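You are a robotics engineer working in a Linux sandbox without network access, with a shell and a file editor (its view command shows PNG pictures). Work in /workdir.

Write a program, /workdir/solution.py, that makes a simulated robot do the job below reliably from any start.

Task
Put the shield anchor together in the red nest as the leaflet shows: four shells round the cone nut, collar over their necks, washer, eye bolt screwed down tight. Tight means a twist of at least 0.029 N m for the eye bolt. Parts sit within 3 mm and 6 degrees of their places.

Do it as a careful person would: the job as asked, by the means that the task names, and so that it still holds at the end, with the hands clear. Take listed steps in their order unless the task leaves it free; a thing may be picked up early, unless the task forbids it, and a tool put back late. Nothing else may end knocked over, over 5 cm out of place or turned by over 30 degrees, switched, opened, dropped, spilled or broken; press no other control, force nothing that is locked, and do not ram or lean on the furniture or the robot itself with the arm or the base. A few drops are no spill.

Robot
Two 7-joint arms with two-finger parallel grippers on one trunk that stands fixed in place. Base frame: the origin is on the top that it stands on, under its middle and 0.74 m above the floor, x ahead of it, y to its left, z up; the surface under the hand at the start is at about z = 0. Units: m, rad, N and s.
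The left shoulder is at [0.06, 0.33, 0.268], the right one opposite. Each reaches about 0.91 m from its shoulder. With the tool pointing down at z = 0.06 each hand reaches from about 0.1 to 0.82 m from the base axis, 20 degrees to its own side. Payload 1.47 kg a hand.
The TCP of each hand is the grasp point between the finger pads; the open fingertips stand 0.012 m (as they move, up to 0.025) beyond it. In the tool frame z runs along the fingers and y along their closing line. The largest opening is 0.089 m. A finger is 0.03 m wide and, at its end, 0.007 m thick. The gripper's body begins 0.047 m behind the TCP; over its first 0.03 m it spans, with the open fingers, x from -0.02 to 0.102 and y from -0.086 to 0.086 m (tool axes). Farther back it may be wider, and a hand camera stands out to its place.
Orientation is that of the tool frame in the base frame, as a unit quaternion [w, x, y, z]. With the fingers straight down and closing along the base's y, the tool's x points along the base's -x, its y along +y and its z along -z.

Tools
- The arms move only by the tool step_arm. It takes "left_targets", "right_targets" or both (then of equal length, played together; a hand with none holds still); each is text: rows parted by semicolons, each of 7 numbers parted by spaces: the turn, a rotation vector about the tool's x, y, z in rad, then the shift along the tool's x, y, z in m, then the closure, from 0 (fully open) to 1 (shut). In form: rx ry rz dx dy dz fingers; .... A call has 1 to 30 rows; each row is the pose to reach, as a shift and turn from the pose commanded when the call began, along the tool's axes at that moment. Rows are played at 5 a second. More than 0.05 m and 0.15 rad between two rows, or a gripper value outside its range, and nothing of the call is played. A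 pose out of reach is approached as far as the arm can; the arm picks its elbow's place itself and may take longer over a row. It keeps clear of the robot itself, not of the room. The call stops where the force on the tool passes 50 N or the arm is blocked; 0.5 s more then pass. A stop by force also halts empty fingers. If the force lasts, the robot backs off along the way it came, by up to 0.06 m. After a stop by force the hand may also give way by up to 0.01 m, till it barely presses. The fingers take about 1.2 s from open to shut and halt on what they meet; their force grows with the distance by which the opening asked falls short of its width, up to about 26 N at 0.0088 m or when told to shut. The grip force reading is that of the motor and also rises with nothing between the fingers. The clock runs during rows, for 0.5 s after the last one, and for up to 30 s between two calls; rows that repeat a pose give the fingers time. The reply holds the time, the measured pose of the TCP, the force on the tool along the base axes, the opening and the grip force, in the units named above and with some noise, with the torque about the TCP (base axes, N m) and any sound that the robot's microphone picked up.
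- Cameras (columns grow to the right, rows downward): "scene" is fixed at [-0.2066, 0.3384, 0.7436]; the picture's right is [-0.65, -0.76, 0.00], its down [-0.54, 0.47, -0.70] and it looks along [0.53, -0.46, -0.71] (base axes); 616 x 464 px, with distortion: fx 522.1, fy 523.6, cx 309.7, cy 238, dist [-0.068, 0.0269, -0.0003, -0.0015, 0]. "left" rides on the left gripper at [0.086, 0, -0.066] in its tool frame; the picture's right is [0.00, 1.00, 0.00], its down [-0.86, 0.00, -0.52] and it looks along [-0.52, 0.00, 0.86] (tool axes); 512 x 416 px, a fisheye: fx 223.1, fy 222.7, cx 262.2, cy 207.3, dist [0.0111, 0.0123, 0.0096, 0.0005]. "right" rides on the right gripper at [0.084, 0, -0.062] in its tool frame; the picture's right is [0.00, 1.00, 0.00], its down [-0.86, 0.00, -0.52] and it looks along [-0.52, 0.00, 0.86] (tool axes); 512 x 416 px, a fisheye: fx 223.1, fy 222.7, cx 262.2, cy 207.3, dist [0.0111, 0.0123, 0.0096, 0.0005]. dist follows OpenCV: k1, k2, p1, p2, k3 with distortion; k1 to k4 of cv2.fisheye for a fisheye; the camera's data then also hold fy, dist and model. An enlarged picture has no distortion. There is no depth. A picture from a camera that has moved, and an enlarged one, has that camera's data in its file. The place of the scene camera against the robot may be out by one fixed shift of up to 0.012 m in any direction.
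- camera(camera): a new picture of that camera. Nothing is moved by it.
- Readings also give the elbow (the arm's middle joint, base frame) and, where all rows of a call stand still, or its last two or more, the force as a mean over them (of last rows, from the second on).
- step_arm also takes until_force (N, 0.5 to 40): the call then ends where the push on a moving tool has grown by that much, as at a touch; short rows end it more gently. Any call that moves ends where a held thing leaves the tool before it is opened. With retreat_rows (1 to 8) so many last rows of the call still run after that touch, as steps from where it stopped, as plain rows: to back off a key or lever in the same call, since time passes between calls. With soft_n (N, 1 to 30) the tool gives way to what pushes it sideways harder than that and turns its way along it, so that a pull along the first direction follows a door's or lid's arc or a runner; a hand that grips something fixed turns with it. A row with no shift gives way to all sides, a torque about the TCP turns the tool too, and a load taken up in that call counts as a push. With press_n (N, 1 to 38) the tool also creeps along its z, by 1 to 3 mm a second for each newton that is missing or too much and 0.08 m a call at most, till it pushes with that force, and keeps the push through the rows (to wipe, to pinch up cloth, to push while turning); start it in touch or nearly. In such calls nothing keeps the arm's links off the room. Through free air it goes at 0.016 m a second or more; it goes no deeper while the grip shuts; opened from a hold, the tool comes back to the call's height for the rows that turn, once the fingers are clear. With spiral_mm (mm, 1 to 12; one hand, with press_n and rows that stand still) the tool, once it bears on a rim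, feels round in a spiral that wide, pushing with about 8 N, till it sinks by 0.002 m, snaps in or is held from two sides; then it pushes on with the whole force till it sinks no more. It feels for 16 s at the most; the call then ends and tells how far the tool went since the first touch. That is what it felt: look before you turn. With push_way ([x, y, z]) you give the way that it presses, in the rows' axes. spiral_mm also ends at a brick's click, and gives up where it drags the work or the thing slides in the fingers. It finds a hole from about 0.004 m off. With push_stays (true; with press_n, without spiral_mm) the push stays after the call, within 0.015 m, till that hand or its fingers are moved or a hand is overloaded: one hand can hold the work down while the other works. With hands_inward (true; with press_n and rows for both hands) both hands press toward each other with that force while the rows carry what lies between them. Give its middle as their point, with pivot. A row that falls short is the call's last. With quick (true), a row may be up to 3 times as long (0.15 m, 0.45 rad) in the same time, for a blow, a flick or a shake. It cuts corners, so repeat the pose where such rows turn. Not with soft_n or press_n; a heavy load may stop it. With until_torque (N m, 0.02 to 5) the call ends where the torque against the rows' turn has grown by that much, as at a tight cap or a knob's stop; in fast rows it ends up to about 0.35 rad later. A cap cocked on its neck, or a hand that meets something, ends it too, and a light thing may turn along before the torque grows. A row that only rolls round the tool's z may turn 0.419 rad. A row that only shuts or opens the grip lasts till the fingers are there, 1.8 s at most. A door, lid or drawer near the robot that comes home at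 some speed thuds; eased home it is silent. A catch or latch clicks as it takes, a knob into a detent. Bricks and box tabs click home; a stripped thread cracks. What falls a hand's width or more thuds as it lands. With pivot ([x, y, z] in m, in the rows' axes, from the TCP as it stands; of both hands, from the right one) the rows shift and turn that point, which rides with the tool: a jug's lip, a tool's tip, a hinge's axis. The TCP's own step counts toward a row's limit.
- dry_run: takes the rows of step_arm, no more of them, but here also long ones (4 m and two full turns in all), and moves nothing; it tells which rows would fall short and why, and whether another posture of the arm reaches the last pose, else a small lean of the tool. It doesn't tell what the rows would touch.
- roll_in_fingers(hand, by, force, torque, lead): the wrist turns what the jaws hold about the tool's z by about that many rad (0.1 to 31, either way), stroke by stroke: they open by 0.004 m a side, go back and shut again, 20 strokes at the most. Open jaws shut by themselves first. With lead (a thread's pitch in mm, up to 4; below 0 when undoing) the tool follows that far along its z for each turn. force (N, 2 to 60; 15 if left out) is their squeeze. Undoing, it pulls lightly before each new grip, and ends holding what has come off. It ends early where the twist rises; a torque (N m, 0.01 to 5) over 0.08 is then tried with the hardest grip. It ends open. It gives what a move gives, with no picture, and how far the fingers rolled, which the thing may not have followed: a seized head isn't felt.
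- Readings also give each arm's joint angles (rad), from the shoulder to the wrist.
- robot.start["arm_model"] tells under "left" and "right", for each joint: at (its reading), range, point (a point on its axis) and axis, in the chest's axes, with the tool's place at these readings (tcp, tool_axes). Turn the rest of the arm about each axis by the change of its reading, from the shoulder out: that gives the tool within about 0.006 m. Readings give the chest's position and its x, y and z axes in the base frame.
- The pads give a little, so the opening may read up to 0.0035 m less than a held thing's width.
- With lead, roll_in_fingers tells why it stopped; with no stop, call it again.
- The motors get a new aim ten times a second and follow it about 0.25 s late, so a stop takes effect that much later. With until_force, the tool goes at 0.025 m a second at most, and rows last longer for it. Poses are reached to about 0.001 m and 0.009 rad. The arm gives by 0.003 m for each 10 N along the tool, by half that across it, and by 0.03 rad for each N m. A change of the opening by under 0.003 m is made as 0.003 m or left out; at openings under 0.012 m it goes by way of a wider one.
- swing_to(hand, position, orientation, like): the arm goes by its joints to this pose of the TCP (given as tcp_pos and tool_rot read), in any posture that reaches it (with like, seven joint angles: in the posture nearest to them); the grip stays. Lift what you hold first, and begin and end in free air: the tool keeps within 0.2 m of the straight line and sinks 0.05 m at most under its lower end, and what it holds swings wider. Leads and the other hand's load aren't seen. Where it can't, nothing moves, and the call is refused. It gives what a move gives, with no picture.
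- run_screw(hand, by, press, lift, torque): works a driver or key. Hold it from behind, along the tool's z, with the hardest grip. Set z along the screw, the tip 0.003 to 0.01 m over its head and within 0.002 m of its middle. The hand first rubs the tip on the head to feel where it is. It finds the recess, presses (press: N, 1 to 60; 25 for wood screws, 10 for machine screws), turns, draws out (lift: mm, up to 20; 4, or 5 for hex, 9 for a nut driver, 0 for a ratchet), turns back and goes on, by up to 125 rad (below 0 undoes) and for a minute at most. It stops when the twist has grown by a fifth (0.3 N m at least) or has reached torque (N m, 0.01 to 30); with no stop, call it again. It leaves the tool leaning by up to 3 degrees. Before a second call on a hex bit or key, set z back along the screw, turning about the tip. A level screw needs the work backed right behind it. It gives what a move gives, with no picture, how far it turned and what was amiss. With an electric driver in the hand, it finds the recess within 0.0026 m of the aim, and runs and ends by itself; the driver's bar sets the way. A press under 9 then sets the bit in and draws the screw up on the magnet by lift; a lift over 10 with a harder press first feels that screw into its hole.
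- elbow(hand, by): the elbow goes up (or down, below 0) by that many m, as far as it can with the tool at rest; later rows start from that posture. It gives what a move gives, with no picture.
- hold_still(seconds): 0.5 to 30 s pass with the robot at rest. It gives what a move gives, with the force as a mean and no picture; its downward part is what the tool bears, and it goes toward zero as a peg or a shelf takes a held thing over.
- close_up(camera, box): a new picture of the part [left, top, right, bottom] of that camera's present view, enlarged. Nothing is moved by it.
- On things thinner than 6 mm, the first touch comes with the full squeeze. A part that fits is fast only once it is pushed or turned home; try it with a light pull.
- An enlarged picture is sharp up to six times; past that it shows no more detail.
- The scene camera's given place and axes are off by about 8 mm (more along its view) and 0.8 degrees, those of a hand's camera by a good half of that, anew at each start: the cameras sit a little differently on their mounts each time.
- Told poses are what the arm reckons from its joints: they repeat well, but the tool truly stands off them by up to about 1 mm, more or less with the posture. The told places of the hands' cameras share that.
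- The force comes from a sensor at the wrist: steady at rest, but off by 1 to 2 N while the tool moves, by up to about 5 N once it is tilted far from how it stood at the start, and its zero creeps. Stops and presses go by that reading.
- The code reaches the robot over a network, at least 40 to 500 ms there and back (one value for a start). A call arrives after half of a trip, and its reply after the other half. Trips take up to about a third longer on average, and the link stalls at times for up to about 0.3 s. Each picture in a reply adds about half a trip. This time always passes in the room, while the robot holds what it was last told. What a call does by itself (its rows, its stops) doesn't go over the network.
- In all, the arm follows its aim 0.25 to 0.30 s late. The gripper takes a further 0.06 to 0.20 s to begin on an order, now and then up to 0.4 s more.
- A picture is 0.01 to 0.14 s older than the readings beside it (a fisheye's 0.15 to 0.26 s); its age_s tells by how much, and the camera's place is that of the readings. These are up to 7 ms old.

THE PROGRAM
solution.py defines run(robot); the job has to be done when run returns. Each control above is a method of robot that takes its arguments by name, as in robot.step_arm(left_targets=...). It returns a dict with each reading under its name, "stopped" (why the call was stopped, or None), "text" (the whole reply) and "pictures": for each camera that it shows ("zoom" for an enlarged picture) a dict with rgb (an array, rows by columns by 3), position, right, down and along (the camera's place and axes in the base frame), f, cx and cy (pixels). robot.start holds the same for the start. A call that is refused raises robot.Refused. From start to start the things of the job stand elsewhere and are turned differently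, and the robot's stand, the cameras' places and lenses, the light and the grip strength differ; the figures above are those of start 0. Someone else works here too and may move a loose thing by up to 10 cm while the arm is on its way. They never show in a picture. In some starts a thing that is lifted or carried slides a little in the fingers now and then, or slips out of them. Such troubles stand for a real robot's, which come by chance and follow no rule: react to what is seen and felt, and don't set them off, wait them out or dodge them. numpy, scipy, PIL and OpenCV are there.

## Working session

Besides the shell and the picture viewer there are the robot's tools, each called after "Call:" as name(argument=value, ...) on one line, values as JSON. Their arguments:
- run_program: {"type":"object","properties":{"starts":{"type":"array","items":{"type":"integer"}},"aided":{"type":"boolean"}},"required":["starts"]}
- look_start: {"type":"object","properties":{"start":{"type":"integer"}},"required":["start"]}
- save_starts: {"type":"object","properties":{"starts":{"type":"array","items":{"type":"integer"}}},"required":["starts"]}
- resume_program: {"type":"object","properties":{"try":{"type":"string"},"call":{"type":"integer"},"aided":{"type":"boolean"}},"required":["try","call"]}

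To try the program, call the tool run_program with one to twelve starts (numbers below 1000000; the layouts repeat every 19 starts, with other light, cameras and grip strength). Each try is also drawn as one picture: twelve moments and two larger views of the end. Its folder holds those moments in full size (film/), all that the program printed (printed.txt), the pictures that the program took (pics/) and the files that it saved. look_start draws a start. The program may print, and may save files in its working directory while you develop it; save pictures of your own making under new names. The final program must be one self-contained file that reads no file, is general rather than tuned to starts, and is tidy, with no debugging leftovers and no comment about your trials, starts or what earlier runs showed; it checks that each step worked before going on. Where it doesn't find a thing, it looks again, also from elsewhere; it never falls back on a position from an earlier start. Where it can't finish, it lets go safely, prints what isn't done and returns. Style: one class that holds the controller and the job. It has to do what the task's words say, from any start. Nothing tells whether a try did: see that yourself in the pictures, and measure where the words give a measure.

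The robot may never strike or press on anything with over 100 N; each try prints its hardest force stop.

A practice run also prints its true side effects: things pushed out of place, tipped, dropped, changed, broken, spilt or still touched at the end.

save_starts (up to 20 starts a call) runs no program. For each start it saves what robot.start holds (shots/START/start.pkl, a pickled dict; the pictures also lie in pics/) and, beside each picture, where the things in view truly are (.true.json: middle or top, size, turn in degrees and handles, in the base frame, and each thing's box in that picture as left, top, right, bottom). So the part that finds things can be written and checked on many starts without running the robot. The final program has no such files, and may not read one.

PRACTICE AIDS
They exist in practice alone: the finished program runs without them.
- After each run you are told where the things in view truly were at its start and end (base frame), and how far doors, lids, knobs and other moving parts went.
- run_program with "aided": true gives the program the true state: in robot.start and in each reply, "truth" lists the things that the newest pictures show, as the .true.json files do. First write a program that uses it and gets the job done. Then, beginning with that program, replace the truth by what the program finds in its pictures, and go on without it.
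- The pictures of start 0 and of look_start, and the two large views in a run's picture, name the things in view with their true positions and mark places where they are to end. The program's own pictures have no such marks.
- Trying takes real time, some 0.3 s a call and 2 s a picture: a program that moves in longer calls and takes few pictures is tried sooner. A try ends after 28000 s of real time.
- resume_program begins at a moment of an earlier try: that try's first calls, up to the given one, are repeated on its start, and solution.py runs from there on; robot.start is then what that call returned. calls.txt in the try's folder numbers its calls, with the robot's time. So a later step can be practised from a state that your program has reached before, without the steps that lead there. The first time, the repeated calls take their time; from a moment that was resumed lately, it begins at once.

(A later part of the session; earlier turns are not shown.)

```bash
cd /workdir && cat dev/tail.py && cat src/p1_geometry.py
```

```text
# ===== development only =====
import os, sys, time, pickle, traceback
sys.path.insert(0,'/workdir')
np.set_printoptions(precision=1,suppress=True,linewidth=200)
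_LOG=[None]; _T=[0]; _N=[0]; _TRUTH={}; _CALLS=[0]
def log(*a):
    if _LOG[0] is None: _LOG[0]=open('log.txt','w',buffering=1)
    print('%5.0f #%d'%(_T[0],_CALLS[0]),*a,file=_LOG[0])
def deg(T): return np.r_[T[:3,3],np.degrees(turn_of(T))]
def brief(t):
    if t.pose is None: return 'None'
    z=t.pose[:3,2]; return '%s tilt(%.1f %.1f %+d) hd%.0f m%.2f/%d'%(t.pose[:3,3],*np.degrees(np.arcsin(z[:2])),round(z[2]),np.degrees(heading_of(t.pose[:,0] if abs(z[2])>.7 else z)),t.match,getattr(t,'seen',0))
class Proxy:
    def __init__(s,robot): s._r=robot; s.start=robot.start; s.Refused=robot.Refused; s._f=open('replay.pkl','wb'); s._dump('start',{},robot.start)
    def _dump(s,name,kw,r):
        r=dict(r)
        if r.get('pictures'): r['pictures']={k:dict(p,rgb=cv2.imencode('.png',np.ascontiguousarray(p['rgb']))[1]) for k,p in r['pictures'].items()}
        pickle.dump((name,kw,r),s._f); s._f.flush()
    def __getattr__(s,name):
        def call(**kw):
            _CALLS[0]+=1
            try: r=getattr(s._r,name)(**kw)
            except s.Refused as e: log('REFUSED',name,e); raise
            s._dump(name,kw,r); _T[0]=r.get('t',_T[0])
            if name=='dry_run' and 'fall short' in r['text']: log('   dry:',r['text'][:170])
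            elif r.get('stopped'): log('   stop:',str(r['stopped'])[:120])
            for k,v in r.items():
                if 'sound' in k or 'heard' in k: log('   SOUND',k,v)
            return r
        return call
def draw(view,things,others=()):
    im=np.ascontiguousarray((255*(view.lens['rgb'][:,:,::-1]/255.)**.75).astype(np.uint8))
    for i,t in enumerate(things):
        e=visible_edges(t,view,[*[o for o in things if o is not t],*others,*view.hands])
        if len(e):
            for u in edge_pixels(view,e,t.pose)[1]: cv2.circle(im,(int(u[0]*16),int(u[1]*16)),14,[(0,255,0),(255,255,0),(255,0,255)][min(i,1+i%2)],-1,cv2.LINE_AA,4)
    return im
_last=[None]; _fit=fit
def fit(things,views,reaches,others=()):
    r=_fit(things,views,reaches,others); _last[0]=(things,r or views,others); return r
def snap(tag,what=None):
    from mont import montage
    things,views,others=what or _last[0]; _N[0]+=1; os.makedirs('dbg',exist_ok=True)
    if views: montage([draw(v,things,others) for v in views],'dbg/%03d_%s.jpg'%(_N[0],tag.replace(' ','')),min(len(views),4),(512,512))
    return '[%d]'%_N[0]
def wrapm(name,after=None,before=None):
    f=getattr(AnchorFitter,name)
    def g(s,*a,**k):
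        if before: before(s,*a,**k)
        try: r=f(s,*a,**k)
        except RuntimeError as e:
            if not getattr(e,'told',0): log('TROUBLE in',name,':',e,snap('trouble') if name in('locate',) else ''); e.told=1
            raise
        if after: after(s,r,*a,**k)
        return r
    setattr(AnchorFitter,name,g)
_search=search
def search(sort,cells,wide,close,others):
    r=_search(sort,cells,wide,close,others); n=[k for k,v in globals().items() if v is sort][0]
    if r.match>.3 and close is not wide: log('   search',n,brief(r),'M%.2f'%r.merit,snap('s'+n,([r],close,others)) if r.match>.45 else '')
    return r
def _rd(s,r,reply):
    for h in s.hands: h.force=np.array(reply[h.name+'_wrist_force']); h.elbow=reply[h.name+'_elbow']
wrapm('read',_rd)
def _sv(s,r,*a):
    for t in s.fixtures+s.parts: log('  ',t.name,brief(t))
wrapm('survey',_sv,lambda s,w:log('survey for',w.name))
wrapm('calibrate',lambda s,r,h:log('  cal',h.name,'%.2f'%_last[0][0][0].match,deg(inverse(h.told_mount)@h.mount)))
_tr=[None]; _track=track
def track(item,beside,views,others):
    _track(item,beside,views,others); _tr[0]=([item,*beside],_last[0][1] if views else [],others)
_sa=search_aloft
def search_aloft(sort,fixture,views,others):
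    r=_sa(sort,fixture,views,others); n=[k for k,v in globals().items() if v is sort][0]
    log('   aloft',n,fixture.name,len(views),brief(r),snap('a'+n,([r],_last[0][1],others)) if r.match>.45 else ''); return r
_sh=search_in_hand
def search_in_hand(hand,views):
    r=_sh(hand,views); h=inverse(hand.pose)@r.pose
    log('  inhand',len(views),'mid',carry(h,SHELL.middle),'axis',h[:3,2].round(2).tolist(),'roll %.0f m%.2f'%(np.degrees(np.arctan2(h[1,0],h[2,0])),r.match),'was',carry(hand.hold,SHELL.middle),snap('inhand',([r],views,[]))); return r
wrapm('tuck_in',lambda s,r,h,*w:h.e0 is not h.elbow and log('  TUCKED',h.name,h.e0,h.elbow),lambda s,h,*w:setattr(h,'e0',h.elbow))
wrapm('locate',lambda s,r,h,p,*k:log('  locate',p.name,brief(_tr[0][0][0]),snap('loc'+p.name,_tr[0])))
def _best(s,r,plans,obstacles,*a):
    if r is None: return log('  NO PLAN')
    h=r.hand; log('  plan',h.name,'cost %.2f gap %.1f elbow %.0f fold %.2f wrist %.2f open %.0f'%(r.cost,clearance(s.bodies(h,r.opening),r.poses,obstacles),*forecast(h,sweep(h,h.pose,r.poses[0])+r.poses),r.opening),getattr(r,'end',''),'polar',polar(h,r.poses[-1])*(1,57.3,1,57.3,57.3,57.3))
wrapm('best',_best)
def _si(s,r,h,p):
    log('  sight',p.name,brief(p),'nest',brief(s.nest),('slid %s'%deg(inverse(h.hold)@inverse(h.pose)@p.pose) if h.load else ''),snap('sight'+p.name))
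    log('      tops',*['%s/%.2f'%(top(t)-s.nest.pose[:3,3],t.match) for t in s.stack() if t is not p])
wrapm('sight',_si)
wrapm('feel',lambda s,r,h,g,*a:r and log('  touched; to go',g[:3,3]-h.pose[:3,3],'tcp z %.1f'%h.pose[2,3]))
wrapm('take',lambda s,r,p:log('  took',p.part.name,p.end,p.hand.name,'FLIPPED'*int(p.hand.hold[0,2]<-.5),'w%.1f'%p.hand.width))
wrapm('drag_out',None,lambda s,p:log('DRAG',p.name))
wrapm('release',None,lambda s,h,r:log('  release',h.name,brief(h.load) if h.load else '','F',h.force))
wrapm('install',None,lambda s,p:log('INSTALL',p.name))
wrapm('turn_eye',lambda s,r,h,a,*k,**kw:log('  turned %.0f'%np.degrees(a),k,kw,'twist',r,'F',h.force))
wrapm('bolt_gap',lambda s,r,h:log('  GAP %.2f'%r))
wrapm('seam_turn',lambda s,r,h:log('  SEAMS %.1f'%np.degrees(r),snap('seam')))
wrapm('recover',None,lambda s,p,a:log('RECOVER',p.name,a))
wrapm('gather',lambda s,r,p:log('  gathered',r),lambda s,p:log('GATHER',p.name))
wrapm('swing',None,lambda s,h,p:p is ELBOW_OUT and log('  ELBOW OUT',h.name))
wrapm('set_fingers',lambda s,r,h,o:26<o<32 and h.pose[2,3]>100 and h.pose[2,3]<125 and log('  fingers',o,h.width,'F',h.force))
wrapm('put_down',None,lambda s,h:log('PUT DOWN'))
_sd=seam_direction
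def seam_direction(s,v):
    z=_sd(s,v); log('      seam %.1f %.2f'%(np.degrees(np.angle(z))/4%90,abs(z))); return z
for _n in ('believe','choose','travel','put_in','hand_over','check_seated','play','screw_down'): wrapm(_n)
exec(open('/workdir/dev/hooks.py').read())
def run(robot):
    t0=time.time()
    try: main(Proxy(robot))
    except Exception: log(traceback.format_exc()); print(traceback.format_exc()[-600:])
    print('t=%.0f real=%.0f cpu=%.0f'%(_T[0],time.time()-t0,time.process_time()))
"""Puts a shield anchor together: cone nut, four shells, collar, washer and eye bolt.

Lengths are in mm and angles in rad; a pose is a 4 x 4 matrix in the base frame. Every
thing has a small model, whose edges are fitted to the pictures of the hand cameras and
whose solid keeps the hands clear of it.
"""
import re
from functools import lru_cache
from itertools import accumulate
from types import SimpleNamespace as Record

import cv2
import numpy as np
from scipy.spatial.transform import Rotation

PI = np.pi
norm = np.linalg.norm
inverse = np.linalg.inv


# ------------------------------------------------------------------------------- poses

def frame(origin=(0, 0, 0), turn=(0, 0, 0)):
    """The pose, or stack of poses, with this origin and rotation vector."""
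    origin, turn = np.broadcast_arrays(np.asarray(origin, float), np.asarray(turn, float))
    pose = np.zeros(origin.shape[:-1] + (4, 4))
    rotation = Rotation.from_rotvec(turn.reshape(-1, 3).copy()).as_matrix()
    pose[..., :3, :3] = rotation.reshape(origin.shape + (3,))
    pose[..., :3, 3] = origin
    pose[..., 3, 3] = 1
    return pose


def carry(pose, points):
    """Points given in a pose's own axes, in the axes that the pose is given in."""
    origin = pose[..., None, :3, 3] if pose.ndim > 2 else pose[:3, 3]
    return np.asarray(points, float) @ np.swapaxes(pose[..., :3, :3], -1, -2) + origin


def turn_of(pose):
    return Rotation.from_matrix(pose[..., :3, :3]).as_rotvec()


def heading_of(vector):
    return np.arctan2(vector[1], vector[0])


def wrap(angle, period=2 * PI):
    return (angle + period / 2) % period - period / 2


def unit(vectors):
    return vectors / np.maximum(norm(vectors, axis=-1, keepdims=True), 1e-9)


def raised(pose, height):
    return frame((0, 0, height)) @ pose


def downward(origin, heading):
    """A tool pose with the fingers down and the camera towards the heading."""
    return frame(origin, (0, 0, heading)) @ frame(turn=(PI, 0, 0))


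def grid(*axes):
    return np.stack(np.meshgrid(*axes, indexing='ij'), -1).reshape(-1, len(axes))


# ------------------------------------------------------------------------------ shapes
# A shape has edges and a distance function. An edge point is a row of place, direction
# and radius; with a radius it stands for the outline of a rod round that place.

def solid(edges, distance):
    place, radius = edges[:, :3], abs(edges[:, 6:])
    outward = unit(np.cross(edges[:, 3:6], np.random.default_rng(0).normal(size=place.shape)))
    return Record(edges=edges, distance=distance, surface=place + radius * outward,
                  low=(place - radius).min(0) - 1, high=(place + radius).max(0) + 1)


def line(start, end, step, radii=(0, 0)):
    start, end = np.array([*start, radii[0]], float), np.array([*end, radii[1]], float)
    count = max(1, round(norm((end - start)[:3]) / step))
    points = start + (end - start) * ((np.arange(count) + 0.5) / count)[:, None]
    return np.c_[points[:, :3], np.tile(unit((end - start)[:3]), (count, 1)), points[:, 3]]


def arc(radius, height, step, half=PI, thickness=0):
    count = max(6, round(2 * half * radius / step))
    angle = half * (2 * (np.arange(count) + 0.5) / count - 1)
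    x, y, zero = np.cos(angle), np.sin(angle), np.zeros(count)
    return np.c_[radius * x, radius * y, zero + height, -y, x, zero, zero + thickness]


def block(low, high, step=5.0):
    low, high = np.array(low, float), np.array(high, float)
    corners = grid(*zip(low, high))
    edges = [line(a, b, step) for a in corners for b in corners
             if np.sum(a != b) == 1 and np.all(a <= b)]

    def distance(points):
        out = np.maximum(low - points, points - high)
        return norm(np.maximum(out, 0), axis=-1) + np.minimum(out.max(-1), 0)
    return solid(np.vstack(edges), distance)


def lathe(profile, step=2.5, gap=None):
    """A closed (radius, height) outline turned round z; with a gap, a quarter of that."""
    profile = np.array(profile, float)
    sides = list(zip(profile, np.roll(profile, -1, 0)))

    def half(radius):
        return PI if gap is None else PI / 4 - np.arcsin(gap / radius)

    def corner(radius, height, sign):
        return radius * np.cos(half(radius)), sign * radius * np.sin(half(radius)), height

    edges = [arc(radius, height, step, half(radius)) for radius, height in profile if radius]
    for (r0, z0), (r1, z1) in sides:
        for sign in (1, -1):
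            if gap is not None:
                edges.append(line(corner(r0, z0, sign), corner(r1, z1, sign), step))
            elif z1 - z0 > 3 * abs(r1 - r0) and r0:
                edges.append(line((0, 0, z0), (0, 0, z1), step, (sign * r0, sign * r1)))

    def distance(points):
        x, y, z = np.moveaxis(points, -1, 0)
        r, nearest, inside = np.hypot(x, y), np.inf, False
        for (r0, z0), (r1, z1) in sides:
            if r0 or r1:
                dr, dz, pr, pz = r1 - r0, z1 - z0, r - r0, z - z0
                part = np.clip((pr * dr + pz * dz) / (dr * dr + dz * dz), 0, 1)
                nearest = np.minimum(nearest, (pr - part * dr) ** 2 + (pz - part * dz) ** 2)
                inside = inside ^ (((z0 > z) != (z1 > z)) & ((pr * dz - pz * dr) * dz < 0))
        result = np.where(inside, -1, 1) * np.sqrt(nearest)
        return result if gap is None else np.maximum(result, (abs(y) - x) / 2 ** 0.5 + gap)
    return solid(np.vstack(edges), distance)


def post(radius, low, high, step=2.5):
    return lathe([(0, low), (radius, low), (radius, high), (0, high)], step)


def ring(radius, thickness, step=4.0):
    def distance(points):
        x, y, z = np.moveaxis(points, -1, 0)
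        return np.hypot(np.hypot(x, y) - radius, z) - thickness
    edges = [arc(radius, 0, step, thickness=sign * thickness) for sign in (1, -1)]
    return solid(np.vstack(edges), distance)


def moved(shape, origin=(0, 0, 0), turn=(0, 0, 0)):
    pose = frame(origin, turn)
    back, edges = inverse(pose), shape.edges
    return solid(np.c_[carry(pose, edges[:, :3]), edges[:, 3:6] @ pose[:3, :3].T, edges[:, 6]],
                 lambda points: shape.distance(carry(back, points)))


def joined(*shapes):
    return solid(np.vstack([shape.edges for shape in shapes]),
                 lambda points: np.min([shape.distance(points) for shape in shapes], 0))


def drilled(shape, hole):
    return solid(np.vstack([shape.edges, hole.edges[shape.distance(hole.edges[:, :3]) < 0.1]]),
                 lambda points: np.maximum(shape.distance(points), -hole.distance(points)))


def distance_to(things, points, limit):
    """How far each point lies from the nearest of the things, up to the limit."""
    nearest = np.full(np.shape(points)[:-1], float(limit))
    low, high = (bound(points, tuple(range(points.ndim - 1)), initial=start)
                 for bound, start in ((np.min, 1e6), (np.max, -1e6)))
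    for item in things:
        shape = item.shape
        corners = carry(item.pose, grid(*zip(shape.low, shape.high)))
        if np.all(corners.min(0) < high + limit) and np.all(corners.max(0) > low - limit):
            local = carry(inverse(item.pose), points)
            near = np.all((local > shape.low - limit) & (local < shape.high + limit), -1)
            nearest[near] = np.minimum(nearest[near], shape.distance(local[near]))
    return nearest
```

Call:
run_program(starts=[119,120,121,126,130,131,132,133,134,135,136,137])

```text
start 119: the program ran to its end; ended at 1072 s after 593 calls; force stops 0; side effects: none; picture: runs/032_start119/film.png
truly, at the start (base frame, m): cone nut middle [0.322, -0.385, 0.011], turned 117.0 degrees; shield shell middle [0.359, 0.106, 0.06], turned -170.0 degrees; shield shell middle [0.369, 0.042, 0.06], turned -170.0 degrees; shield shell middle [0.426, 0.117, 0.06], turned -170.0 degrees; shield shell middle [0.436, 0.054, 0.06], turned -170.0 degrees; shield collar middle [0.236, 0.07, 0.006], turned -127.0 degrees; thick washer middle [0.315, -0.261, 0.025], turned -107.0 degrees; eye bolt middle [0.299, -0.145, 0.018], turned 175.0 degrees; shield anchor leaflet middle [0.611, 0.003, 0.133], turned -93.0 degrees; shell holder middle [0.397, 0.08, 0.019], turned -80.0 degrees; eye bolt holder middle [0.359, -0.239, 0.029], turned -107.0 degrees
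truly, at the end (base frame, m): cone nut middle [0.315, -0.005, 0.03], turned -17.0 degrees; shield shell middle [0.325, -0.005, 0.063], turned 1.0 degrees; shield shell middle [0.315, -0.014, 0.063], turned -89.0 degrees; shield shell middle [0.306, -0.005, 0.063], turned -178.0 degrees; shield shell middle [0.315, 0.005, 0.063], turned 90.0 degrees; shield collar middle [0.315, -0.005, 0.105], turned -176.0 degrees; thick washer middle [0.315, -0.005, 0.112], turned -16.0 degrees; eye bolt middle [0.315, -0.005, 0.107], turned 83.0 degrees; eye bolt holder middle [0.359, -0.239, 0.029], turned -107.0 degrees
The shield anchor is together and its eye bolt is tight.
t=1072 real=2719 cpu=148

start 120: the program ran to its end; ended at 1598 s after 907 calls; force stops 0; side effects: none; picture: runs/032_start120/film.png
truly, at the start (base frame, m): cone nut middle [0.306, 0.013, 0.018], turned -175.0 degrees; shield shell middle [0.158, 0.21, 0.06], turned -169.0 degrees; shield shell middle [0.17, 0.147, 0.06], turned -169.0 degrees; shield shell middle [0.225, 0.223, 0.06], turned -169.0 degrees; shield shell middle [0.237, 0.16, 0.06], turned -169.0 degrees; shield collar middle [0.249, -0.029, 0.006], turned 50.0 degrees; thick washer middle [0.367, -0.177, 0.025], turned -77.0 degrees; eye bolt middle [0.251, -0.105, 0.018], turned 49.0 degrees; eye bolt holder middle [0.394, -0.136, 0.029], turned -77.0 degrees; shield anchor leaflet middle [0.594, -0.017, 0.133], turned -88.0 degrees; shell holder middle [0.197, 0.185, 0.019], turned -79.0 degrees
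truly, at the end (base frame, m): shield shell middle [0.324, 0.095, 0.063], turned 0.0 degrees; shield shell middle [0.315, 0.086, 0.063], turned -90.0 degrees; shield shell middle [0.315, 0.105, 0.063], turned 90.0 degrees; shield shell middle [0.305, 0.096, 0.063], turned 180.0 degrees; shield collar middle [0.315, 0.095, 0.105], turned -64.0 degrees; thick washer middle [0.315, 0.096, 0.112], turned -39.0 degrees; eye bolt middle [0.315, 0.095, 0.107], turned 84.0 degrees; shell holder middle [0.197, 0.184, 0.019], turned -79.0 degrees; folded red t-shirt middle [0.259, -0.692, 0.029], turned -89.0 degrees; folded red t-shirt middle [0.266, -0.689, 0.009], turned -91.0 degrees; eye bolt holder middle [0.394, -0.136, 0.029], turned -77.0 degrees
Trying again, since the shell 2 slipped out of the right hand.
Trying again, since the fingers did not shut on the shell 4.
Trying again, since the eye bolt is not where it was.
The shield anchor is together and its eye bolt is tight.
t=1598 real=3724 cpu=372

start 121: the program ran to its end; ended at 1209 s after 580 calls; force stops 0; side effects: none; picture: runs/032_start121/film.png
truly, at the start (base frame, m): cone nut middle [0.243, -0.196, 0.018], turned -142.0 degrees; shield shell middle [0.322, 0.309, 0.06], turned -156.0 degrees; shield shell middle [0.348, 0.251, 0.06], turned -156.0 degrees; shield shell middle [0.384, 0.337, 0.06], turned -156.0 degrees; shield shell middle [0.41, 0.279, 0.06], turned -156.0 degrees; shield collar middle [0.153, 0.185, 0.006], turned -103.0 degrees; thick washer middle [0.255, -0.054, 0.025], turned -103.0 degrees; eye bolt middle [0.173, 0.026, 0.018], turned 32.0 degrees; shield anchor leaflet middle [0.541, -0.119, 0.133], turned -79.0 degrees; eye bolt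 holder middle [0.298, -0.028, 0.029], turned -103.0 degrees; shell holder middle [0.366, 0.294, 0.019], turned -66.0 degrees
truly, at the end (base frame, m): cone nut middle [0.315, 0.095, 0.03], turned 54.0 degrees; shield shell middle [0.324, 0.096, 0.063], turned 3.0 degrees; shield shell middle [0.315, 0.086, 0.063], turned -91.0 degrees; shield shell middle [0.305, 0.095, 0.063], turned -180.0 degrees; shield shell middle [0.315, 0.105, 0.063], turned 91.0 degrees; shield collar middle [0.315, 0.096, 0.105], turned -89.0 degrees; thick washer middle [0.315, 0.096, 0.112], turned 75.0 degrees; eye bolt middle [0.315, 0.095, 0.107], turned 86.0 degrees; shell holder middle [0.365, 0.294, 0.019], turned -66.0 degrees; folded red t-shirt middle [0.259, -0.692, 0.029], turned -89.0 degrees; folded red t-shirt middle [0.266, -0.689, 0.009], turned -91.0 degrees; shield anchor leaflet middle [0.541, -0.119, 0.133], turned -79.0 degrees
Trying again, since no hand has a clear way there.
The shield anchor is together and its eye bolt is tight.
t=1209 real=2960 cpu=137

start 126: the program ran to its end; ended at 2776 s after 1504 calls; force stops 0; side effects: none; picture: runs/032_start126/film.png
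truly, at the start (base frame, m): cone nut middle [0.348, 0.066, 0.018], turned -33.0 degrees; shield shell middle [0.174, 0.182, 0.06], turned -151.0 degrees; shield shell middle [0.204, 0.125, 0.06], turned -151.0 degrees; shield shell middle [0.233, 0.214, 0.06], turned -151.0 degrees; shield shell middle [0.264, 0.158, 0.06], turned -151.0 degrees; shield collar middle [0.072, -0.069, 0.006], turned 122.0 degrees; thick washer middle [0.304, -0.206, 0.025], turned -90.0 degrees; eye bolt middle [0.237, -0.026, 0.018], turned 58.0 degrees; shield anchor leaflet middle [0.533, -0.008, 0.133], turned -90.0 degrees; eye bolt holder middle [0.341, -0.172, 0.029], turned -90.0 degrees; shell holder middle [0.219, 0.17, 0.019], turned -61.0 degrees
truly, at the end (base frame, m): cone nut middle [0.265, 0.045, 0.03], turned 46.0 degrees; shield shell middle [0.265, 0.036, 0.063], turned -92.0 degrees; shield shell middle [0.255, 0.045, 0.063], turned -178.0 degrees; shield shell middle [0.265, 0.054, 0.063], turned 91.0 degrees; shield shell middle [0.274, 0.045, 0.063], turned 0.0 degrees; shield collar middle [0.262, 0.042, 0.108], turned -119.0 degrees; thick washer middle [0.304, -0.206, 0.025], turned -90.0 degrees; eye bolt middle [0.237, -0.026, 0.018], turned 58.0 degrees; eye bolt holder middle [0.341, -0.172, 0.029], turned -90.0 degrees; shell holder middle [0.219, 0.167, 0.019], turned -60.0 degrees; folded red t-shirt middle [0.209, -0.742, 0.029], turned -89.0 degrees
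Trying again, since the shell 3 slipped out of the right hand.
Trying again, since the shell 4 slipped out of the right hand.
Trying again, since the left hand fell short of its goal.
The right arm keeps its posture: it found no way there; nothing moved
Trying again, since the collar does not sit right.
Trying again, since the collar is not to be seen.
Trying again, since the collar is not to be seen.
Trying again, since the collar is not to be seen.
Trying again, since the collar is not to be seen.
Trying again, since the collar is not to be seen.
Trying again, since the collar is not to be seen.
Trying again, since the collar is not to be seen.
Trying again, since the collar is not to be seen.
Trying again, since the collar is not to be seen.
Stopped, since the collar gives trouble again and again. Not done: put in the collar, put in the washer, put in the eye bolt, screw the eye bolt down tight
t=2776 real=5677 cpu=1024

start 130: the program ran to its end; ended at 1090 s after 656 calls; force stops 0; side effects: none; picture: runs/032_start130/film.png
truly, at the start (base frame, m): cone nut middle [0.34, -0.053, 0.018], turned 89.0 degrees; shield shell middle [0.284, 0.294, 0.06], turned 175.0 degrees; shield shell middle [0.278, 0.23, 0.06], turned 175.0 degrees; shield shell middle [0.352, 0.287, 0.06], turned 175.0 degrees; shield shell middle [0.346, 0.223, 0.06], turned 175.0 degrees; shield collar middle [0.126, 0.176, 0.006], turned 63.0 degrees; thick washer middle [0.267, -0.194, 0.025], turned -107.0 degrees; eye bolt middle [0.212, -0.084, 0.018], turned -87.0 degrees; shield anchor leaflet middle [0.511, -0.022, 0.133], turned -92.0 degrees; eye bolt holder middle [0.311, -0.171, 0.029], turned -107.0 degrees; shell holder middle [0.315, 0.259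, 0.019], turned -95.0 degrees
truly, at the end (base frame, m): cone nut middle [0.215, 0.095, 0.03], turned -62.0 degrees; shield shell middle [0.205, 0.095, 0.063], turned -178.0 degrees; shield shell middle [0.224, 0.095, 0.063], turned 2.0 degrees; shield shell middle [0.214, 0.105, 0.063], turned 92.0 degrees; shield shell middle [0.214, 0.086, 0.063], turned -90.0 degrees; shield collar middle [0.215, 0.095, 0.105], turned 66.0 degrees; thick washer middle [0.215, 0.095, 0.112], turned 168.0 degrees; eye bolt middle [0.215, 0.095, 0.107], turned -95.0 degrees; shell holder middle [0.314, 0.259, 0.019], turned -95.0 degrees; eye bolt holder middle [0.311, -0.171, 0.029], turned -107.0 degrees; folded red t-shirt middle [0.159, -0.692, 0.029], turned -89.0 degrees; folded red t-shirt middle [0.166, -0.689, 0.009], turned -91.0 degrees
Trying again, since the shell 2 slipped out of the left hand.
The shield anchor is together and its eye bolt is tight.
t=1090 real=2716 cpu=197

start 131: the program ran to its end; ended at 990 s after 569 calls; force stops 0; side effects: none; picture: runs/032_start131/film.png
truly, at the start (base frame, m): cone nut middle [0.161, 0.097, 0.018], turned 160.0 degrees; shield shell middle [0.294, 0.364, 0.06], turned -166.0 degrees; shield shell middle [0.31, 0.302, 0.06], turned -166.0 degrees; shield shell middle [0.36, 0.38, 0.06], turned -166.0 degrees; shield shell middle [0.376, 0.318, 0.06], turned -166.0 degrees; shield collar middle [0.083, 0.016, 0.006], turned 13.0 degrees; thick washer middle [0.245, -0.053, 0.025], turned -81.0 degrees; eye bolt middle [0.351, -0.103, 0.018], turned 101.0 degrees; shield anchor leaflet middle [0.553, -0.009, 0.133], turned -87.0 degrees; shell holder middle [0.335, 0.341, 0.019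], turned -76.0 degrees; eye bolt holder middle [0.275, -0.014, 0.029], turned -81.0 degrees
truly, at the end (base frame, m): cone nut middle [0.265, 0.146, 0.03], turned 158.0 degrees; shield shell middle [0.274, 0.146, 0.063], turned 3.0 degrees; shield shell middle [0.265, 0.136, 0.063], turned -89.0 degrees; shield shell middle [0.256, 0.146, 0.063], turned 178.0 degrees; shield shell middle [0.265, 0.155, 0.063], turned 88.0 degrees; shield collar middle [0.264, 0.145, 0.105], turned 89.0 degrees; thick washer middle [0.264, 0.145, 0.112], turned 70.0 degrees; eye bolt middle [0.265, 0.146, 0.107], turned -95.0 degrees; shell holder middle [0.334, 0.341, 0.019], turned -76.0 degrees; folded red t-shirt middle [0.209, -0.642, 0.029], turned -89.0 degrees; folded red t-shirt middle [0.216, -0.639, 0.009], turned -91.0 degrees
The shield anchor is together and its eye bolt is tight.
t=990 real=2539 cpu=141

start 132: the program ran to its end; ended at 2266 s after 1019 calls; force stops 0; side effects: none; picture: runs/032_start132/film.png
truly, at the start (base frame, m): cone nut middle [0.177, -0.307, 0.018], turned 158.0 degrees; shield shell middle [0.253, 0.237, 0.06], turned 157.0 degrees; shield shell middle [0.227, 0.178, 0.06], turned 157.0 degrees; shield shell middle [0.315, 0.21, 0.06], turned 157.0 degrees; shield shell middle [0.29, 0.152, 0.06], turned 157.0 degrees; shield collar middle [0.243, -0.19, 0.006], turned -140.0 degrees; thick washer middle [0.089, -0.204, 0.025], turned -71.0 degrees; eye bolt middle [-0.03, -0.148, 0.018], turned -108.0 degrees; shield anchor leaflet middle [0.44, -0.114, 0.133], turned -88.0 degrees; shell holder middle [0.271, 0.194, 0.019], turned -113.0 degrees; eye bolt holder middle [0.112, -0.16, 0.029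], turned -71.0 degrees
truly, at the end (base frame, m): cone nut middle [0.165, -0.005, 0.03], turned -68.0 degrees; shield shell middle [0.253, 0.237, 0.06], turned 157.0 degrees; shield shell middle [0.227, 0.178, 0.06], turned 157.0 degrees; shield shell middle [0.315, 0.21, 0.06], turned 157.0 degrees; shield shell middle [0.29, 0.152, 0.06], turned 157.0 degrees; shield collar middle [0.243, -0.19, 0.006], turned -140.0 degrees; thick washer middle [0.089, -0.204, 0.025], turned -71.0 degrees; eye bolt middle [-0.03, -0.148, 0.018], turned -108.0 degrees; shell holder middle [0.271, 0.194, 0.019], turned -113.0 degrees; shield anchor leaflet middle [0.44, -0.114, 0.133], turned -88.0 degrees; eye bolt holder middle [0.112, -0.16, 0.029], turned -71.0 degrees
Trying again, since the cone nut does not go in.
Trying again, since the cone nut does not go in.
Trying again, since the cone nut does not go in.
Trying again, since the cone nut does not sit right.
Trying again, since the cone nut is not to be seen.
Trying again, since the cone nut is not to be seen.
Trying again, since the cone nut is not to be seen.
Trying again, since the cone nut is not to be seen.
Trying again, since the cone nut is not to be seen.
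Trying again, since the cone nut is not to be seen.
Trying again, since the cone nut is not to be seen.
Stopped, since the cone nut gives trouble again and again. Not done: put in the cone nut, put in the shell 1, put in the shell 2, put in the shell 3, put in the shell 4, put in the collar, put in the washer, put in the eye bolt, screw the eye bolt down tight
t=2266 real=4605 cpu=892

start 133: the program ran to its end; ended at 982 s after 595 calls; force stops 0; side effects: none; picture: runs/032_start133/film.png
truly, at the start (base frame, m): cone nut middle [0.356, 0.028, 0.018], turned 122.0 degrees; shield shell middle [0.215, 0.192, 0.06], turned 153.0 degrees; shield shell middle [0.186, 0.135, 0.06], turned 153.0 degrees; shield shell middle [0.275, 0.161, 0.06], turned 153.0 degrees; shield shell middle [0.246, 0.104, 0.06], turned 153.0 degrees; shield collar middle [0.273, -0.291, 0.006], turned 164.0 degrees; thick washer middle [0.188, -0.175, 0.025], turned -109.0 degrees; eye bolt middle [0.338, -0.046, 0.018], turned -61.0 degrees; shield anchor leaflet middle [0.542, -0.076, 0.133], turned -88.0 degrees; eye bolt holder middle [0.233, -0.155, 0.029], turned -109.0 degrees; shell holder middle [0.23, 0.148, 0.019], turned -117.0 degrees
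truly, at the end (base frame, m): cone nut middle [0.265, -0.005, 0.03], turned -107.0 degrees; shield shell middle [0.256, -0.006, 0.063], turned -179.0 degrees; shield shell middle [0.266, -0.015, 0.063], turned -88.0 degrees; shield shell middle [0.274, -0.005, 0.063], turned 4.0 degrees; shield shell middle [0.264, 0.004, 0.063], turned 92.0 degrees; shield collar middle [0.265, -0.005, 0.105], turned -179.0 degrees; thick washer middle [0.265, -0.005, 0.112], turned 37.0 degrees; eye bolt middle [0.265, -0.005, 0.107], turned 86.0 degrees; eye bolt holder middle [0.233, -0.155, 0.029], turned -109.0 degrees; shell holder middle [0.23, 0.148, 0.019], turned -117.0 degrees
Trying again, since the cone nut does not go in.
The shield anchor is together and its eye bolt is tight.
t=982 real=2584 cpu=147

start 134: the program ran to its end; ended at 998 s after 556 calls; force stops 0; side effects: none; picture: runs/032_start134/film.png
truly, at the start (base frame, m): cone nut middle [0.212, -0.008, 0.018], turned -147.0 degrees; shield shell middle [0.168, 0.205, 0.06], turned -169.0 degrees; shield shell middle [0.18, 0.142, 0.06], turned -169.0 degrees; shield shell middle [0.234, 0.217, 0.06], turned -169.0 degrees; shield shell middle [0.246, 0.155, 0.06], turned -169.0 degrees; shield collar middle [0.23, -0.26, 0.006], turned -143.0 degrees; thick washer middle [0.19, -0.15, 0.025], turned -95.0 degrees; eye bolt middle [0.445, -0.019, 0.018], turned 0.0 degrees; shield anchor leaflet middle [0.597, -0.058, 0.133], turned -90.0 degrees; eye bolt holder middle [0.228, -0.12, 0.029], turned -95.0 degrees; shell holder middle [0.207, 0.18, 0.019], turned -79.0 degrees
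truly, at the end (base frame, m): cone nut middle [0.315, -0.005, 0.03], turned 69.0 degrees; shield shell middle [0.325, -0.005, 0.063], turned 2.0 degrees; shield shell middle [0.315, -0.015, 0.063], turned -90.0 degrees; shield shell middle [0.306, -0.005, 0.063], turned 180.0 degrees; shield shell middle [0.315, 0.004, 0.063], turned 90.0 degrees; shield collar middle [0.315, -0.005, 0.105], turned 56.0 degrees; thick washer middle [0.316, -0.005, 0.112], turned 77.0 degrees; eye bolt middle [0.315, -0.005, 0.107], turned 90.0 degrees; shell holder middle [0.207, 0.177, 0.019], turned -78.0 degrees; eye bolt holder middle [0.228, -0.12, 0.029], turned -95.0 degrees
The shield anchor is together and its eye bolt is tight.
t=998 real=2502 cpu=136

start 135: the program ran to its end; ended at 1032 s after 556 calls; force stops 0; side effects: none; picture: runs/032_start135/film.png
truly, at the start (base frame, m): cone nut middle [0.393, 0.089, 0.018], turned -50.0 degrees; shield shell middle [0.269, 0.251, 0.06], turned -166.0 degrees; shield shell middle [0.284, 0.189, 0.06], turned -166.0 degrees; shield shell middle [0.334, 0.268, 0.06], turned -166.0 degrees; shield shell middle [0.35, 0.206, 0.06], turned -166.0 degrees; shield collar middle [0.22, -0.043, 0.006], turned -31.0 degrees; thick washer middle [0.358, -0.139, 0.025], turned -83.0 degrees; eye bolt middle [0.421, -0.2, 0.017], turned -73.0 degrees; eye bolt holder middle [0.39, -0.101, 0.029], turned -83.0 degrees; shell holder middle [0.309, 0.228, 0.019], turned -76.0 degrees; shield anchor leaflet middle [0.618, -0.03, 0.133], turned -91.0 degrees
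truly, at the end (base frame, m): cone nut middle [0.315, 0.045, 0.03], turned -69.0 degrees; shield shell middle [0.306, 0.045, 0.063], turned -180.0 degrees; shield shell middle [0.315, 0.054, 0.063], turned 92.0 degrees; shield shell middle [0.324, 0.045, 0.063], turned 2.0 degrees; shield shell middle [0.315, 0.035, 0.063], turned -87.0 degrees; shield collar middle [0.315, 0.045, 0.105], turned -28.0 degrees; thick washer middle [0.315, 0.045, 0.112], turned 144.0 degrees; eye bolt middle [0.315, 0.045, 0.107], turned -95.0 degrees; shell holder middle [0.309, 0.228, 0.019], turned -76.0 degrees; eye bolt holder middle [0.39, -0.101, 0.029], turned -83.0 degrees; folded red t-shirt middle [0.259, -0.742, 0.029], turned -89.0 degrees; folded red t-shirt middle [0.266, -0.739, 0.009], turned -91.0 degrees
The shield anchor is together and its eye bolt is tight.
t=1032 real=2606 cpu=130

start 136: the program ran to its end; ended at 1480 s after 802 calls; force stops 0; side effects: none; picture: runs/032_start136/film.png
truly, at the start (base frame, m): cone nut middle [0.372, 0.006, 0.018], turned 165.0 degrees; shield shell middle [0.356, 0.21, 0.06], turned 178.0 degrees; shield shell middle [0.353, 0.146, 0.06], turned 178.0 degrees; shield shell middle [0.424, 0.208, 0.06], turned 178.0 degrees; shield shell middle [0.421, 0.144, 0.06], turned 178.0 degrees; shield collar middle [0.279, -0.044, 0.006], turned 60.0 degrees; thick washer middle [0.253, -0.226, 0.025], turned -75.0 degrees; eye bolt middle [0.434, -0.203, 0.018], turned 1.0 degrees; eye bolt holder middle [0.279, -0.184, 0.029], turned -75.0 degrees; shell holder middle [0.388, 0.177, 0.019], turned -92.0 degrees; shield anchor leaflet middle [0.611, 0.029, 0.133], turned -92.0 degrees
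truly, at the end (base frame, m): cone nut middle [0.315, 0.045, 0.03], turned -15.0 degrees; shield shell middle [0.306, 0.044, 0.063], turned -176.0 degrees; shield shell middle [0.324, 0.045, 0.063], turned -1.0 degrees; shield shell middle [0.315, 0.036, 0.063], turned -88.0 degrees; shield shell middle [0.315, 0.055, 0.063], turned 88.0 degrees; shield collar middle [0.316, 0.045, 0.105], turned -68.0 degrees; thick washer middle [0.315, 0.045, 0.112], turned 75.0 degrees; eye bolt middle [0.315, 0.045, 0.107], turned -95.0 degrees; eye bolt holder middle [0.279, -0.184, 0.029], turned -75.0 degrees; shell holder middle [0.388, 0.177, 0.019], turned -92.0 degrees; folded red t-shirt middle [0.259, -0.742, 0.029], turned -89.0 degrees; folded red t-shirt middle [0.266, -0.739, 0.009], turned -91.0 degrees
Trying again, since the cone nut is not where it was.
Trying again, since the shell 1 slipped out of the left hand.
Trying again, since the shell 4 slipped out of the left hand.
Trying again, since the shell 4 slipped out of the left hand.
The shield anchor is together and its eye bolt is tight.
t=1480 real=3383 cpu=259

start 137: the program ran to its end; ended at 1095 s after 555 calls; force stops 0; side effects: none; picture: runs/032_start137/film.png
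truly, at the start (base frame, m): cone nut middle [0.4, -0.014, 0.018], turned -37.0 degrees; shield shell middle [0.356, 0.205, 0.06], turned 149.0 degrees; shield shell middle [0.324, 0.15, 0.06], turned 149.0 degrees; shield shell middle [0.415, 0.17, 0.06], turned 149.0 degrees; shield shell middle [0.382, 0.115, 0.06], turned 149.0 degrees; shield collar middle [0.098, -0.06, 0.006], turned 23.0 degrees; thick washer middle [0.185, -0.17, 0.025], turned -58.0 degrees; eye bolt middle [0.068, -0.132, 0.018], turned -131.0 degrees; shell holder middle [0.369, 0.16, 0.019], turned -121.0 degrees; shield anchor leaflet middle [0.598, -0.036, 0.133], turned -85.0 degrees; eye bolt holder middle [0.198, -0.122, 0.029], turned -58.0 degrees
truly, at the end (base frame, m): cone nut middle [0.315, -0.005, 0.03], turned -17.0 degrees; shield shell middle [0.315, 0.004, 0.063], turned 91.0 degrees; shield shell middle [0.306, -0.005, 0.063], turned 179.0 degrees; shield shell middle [0.325, -0.005, 0.063], turned -1.0 degrees; shield shell middle [0.315, -0.014, 0.063], turned -89.0 degrees; shield collar middle [0.316, -0.005, 0.105], turned -155.0 degrees; thick washer middle [0.316, -0.005, 0.112], turned 76.0 degrees; eye bolt middle [0.315, -0.005, 0.107], turned -98.0 degrees; shell holder middle [0.369, 0.16, 0.019], turned -121.0 degrees; eye bolt holder middle [0.198, -0.122, 0.029], turned -58.0 degrees
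The shield anchor is together and its eye bolt is tight.
t=1095 real=2670 cpu=138
```

```bash
cd /workdir && cp -r src src_032 && grep -n "INSTALL\|TROUBLE\|RECOVER\|GATHER\|ELBOW" runs/032_start126/log.txt | head -80; echo ======; grep -n "INSTALL\|TROUBLE\|RECOVER\|GATHER\|ELBOW" runs/032_start132/log.txt | head -60
```

```text
1:   11 #4 INSTALL cone nut
37:  135 #72 INSTALL shell 1
51:  186 #112 INSTALL shell 2
64:  248 #156 INSTALL shell 3
70:  284 #178 TROUBLE in play : the shell 3 slipped out of the right hand 
71:  284 #178 RECOVER shell 3 False
73:  287 #180 INSTALL shell 3
102:  416 #267 INSTALL shell 4
108:  453 #289 TROUBLE in play : the shell 4 slipped out of the right hand 
109:  453 #289 RECOVER shell 4 False
111:  456 #291 INSTALL shell 4
141:  594 #379 GATHER shell 4
152:  642 #407 INSTALL collar
159:  684 #430 TROUBLE in travel : the left hand fell short of its goal 
160:  684 #430 RECOVER collar False
161:  684 #430   ELBOW OUT right
163:  688 #433 INSTALL collar
164:  688 #433 GATHER shell 4
185:  762 #482 TROUBLE in put_in : the collar does not sit right 
186:  762 #482 RECOVER collar False
192:  783 #492 INSTALL collar
205:  966 #601 TROUBLE in survey : the collar is not to be seen 
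206:  966 #601 RECOVER collar True
207:  966 #601 INSTALL collar
221: 1176 #713 TROUBLE in survey : the collar is not to be seen 
222: 1176 #713 RECOVER collar False
223: 1176 #713 INSTALL collar
239: 1400 #823 TROUBLE in survey : the collar is not to be seen 
240: 1400 #823 RECOVER collar False
241: 1400 #823 INSTALL collar
254: 1617 #932 TROUBLE in survey : the collar is not to be seen 
255: 1617 #932 RECOVER collar True
256: 1617 #932 INSTALL collar
269: 1832 #1043 TROUBLE in survey : the collar is not to be seen 
270: 1832 #1043 RECOVER collar False
271: 1832 #1043 INSTALL collar
286: 2048 #1159 TROUBLE in survey : the collar is not to be seen 
287: 2048 #1159 RECOVER collar False
288: 2048 #1159 INSTALL collar
304: 2276 #1272 TROUBLE in survey : the collar is not to be seen 
305: 2276 #1272 RECOVER collar True
306: 2276 #1272 INSTALL collar
323: 2514 #1389 TROUBLE in survey : the collar is not to be seen 
324: 2514 #1389 RECOVER collar False
325: 2514 #1389 INSTALL collar
339: 2737 #1501 TROUBLE in survey : the collar is not to be seen 
340: 2737 #1501 TROUBLE in persist : the collar gives trouble again and again 
======
1:   12 #4 INSTALL cone nut
43:  223 #117 TROUBLE in put_in : the cone nut does not go in 
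44:  223 #117 RECOVER cone nut False
45:  223 #117 INSTALL cone nut
60:  266 #143 TROUBLE in put_in : the cone nut does not go in 
61:  266 #143 RECOVER cone nut False
62:  266 #143 INSTALL cone nut
77:  308 #168 TROUBLE in put_in : the cone nut does not go in 
78:  308 #168 RECOVER cone nut True
82:  331 #176 INSTALL cone nut
117:  495 #257 TROUBLE in put_in : the cone nut does not sit right 
118:  495 #257 RECOVER cone nut False
124:  512 #266 INSTALL cone nut
142:  730 #373 TROUBLE in survey : the cone nut is not to be seen 
143:  730 #373 RECOVER cone nut False
144:  730 #373 INSTALL cone nut
165:  983 #480 TROUBLE in survey : the cone nut is not to be seen 
166:  983 #480 RECOVER cone nut True
167:  983 #480 INSTALL cone nut
185: 1230 #587 TROUBLE in survey : the cone nut is not to be seen 
186: 1230 #587 RECOVER cone nut False
187: 1230 #587 INSTALL cone nut
205: 1477 #694 TROUBLE in survey : the cone nut is not to be seen 
206: 1477 #694 RECOVER cone nut False
207: 1477 #694 INSTALL cone nut
228: 1727 #803 TROUBLE in survey : the cone nut is not to be seen 
229: 1727 #803 RECOVER cone nut True
230: 1727 #803 INSTALL cone nut
251: 1981 #910 TROUBLE in survey : the cone nut is not to be seen 
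252: 1981 #910 RECOVER cone nut False
253: 1981 #910 INSTALL cone nut
271: 2230 #1017 TROUBLE in survey : the cone nut is not to be seen 
272: 2230 #1017 TROUBLE in persist : the cone nut gives trouble again and again 
```

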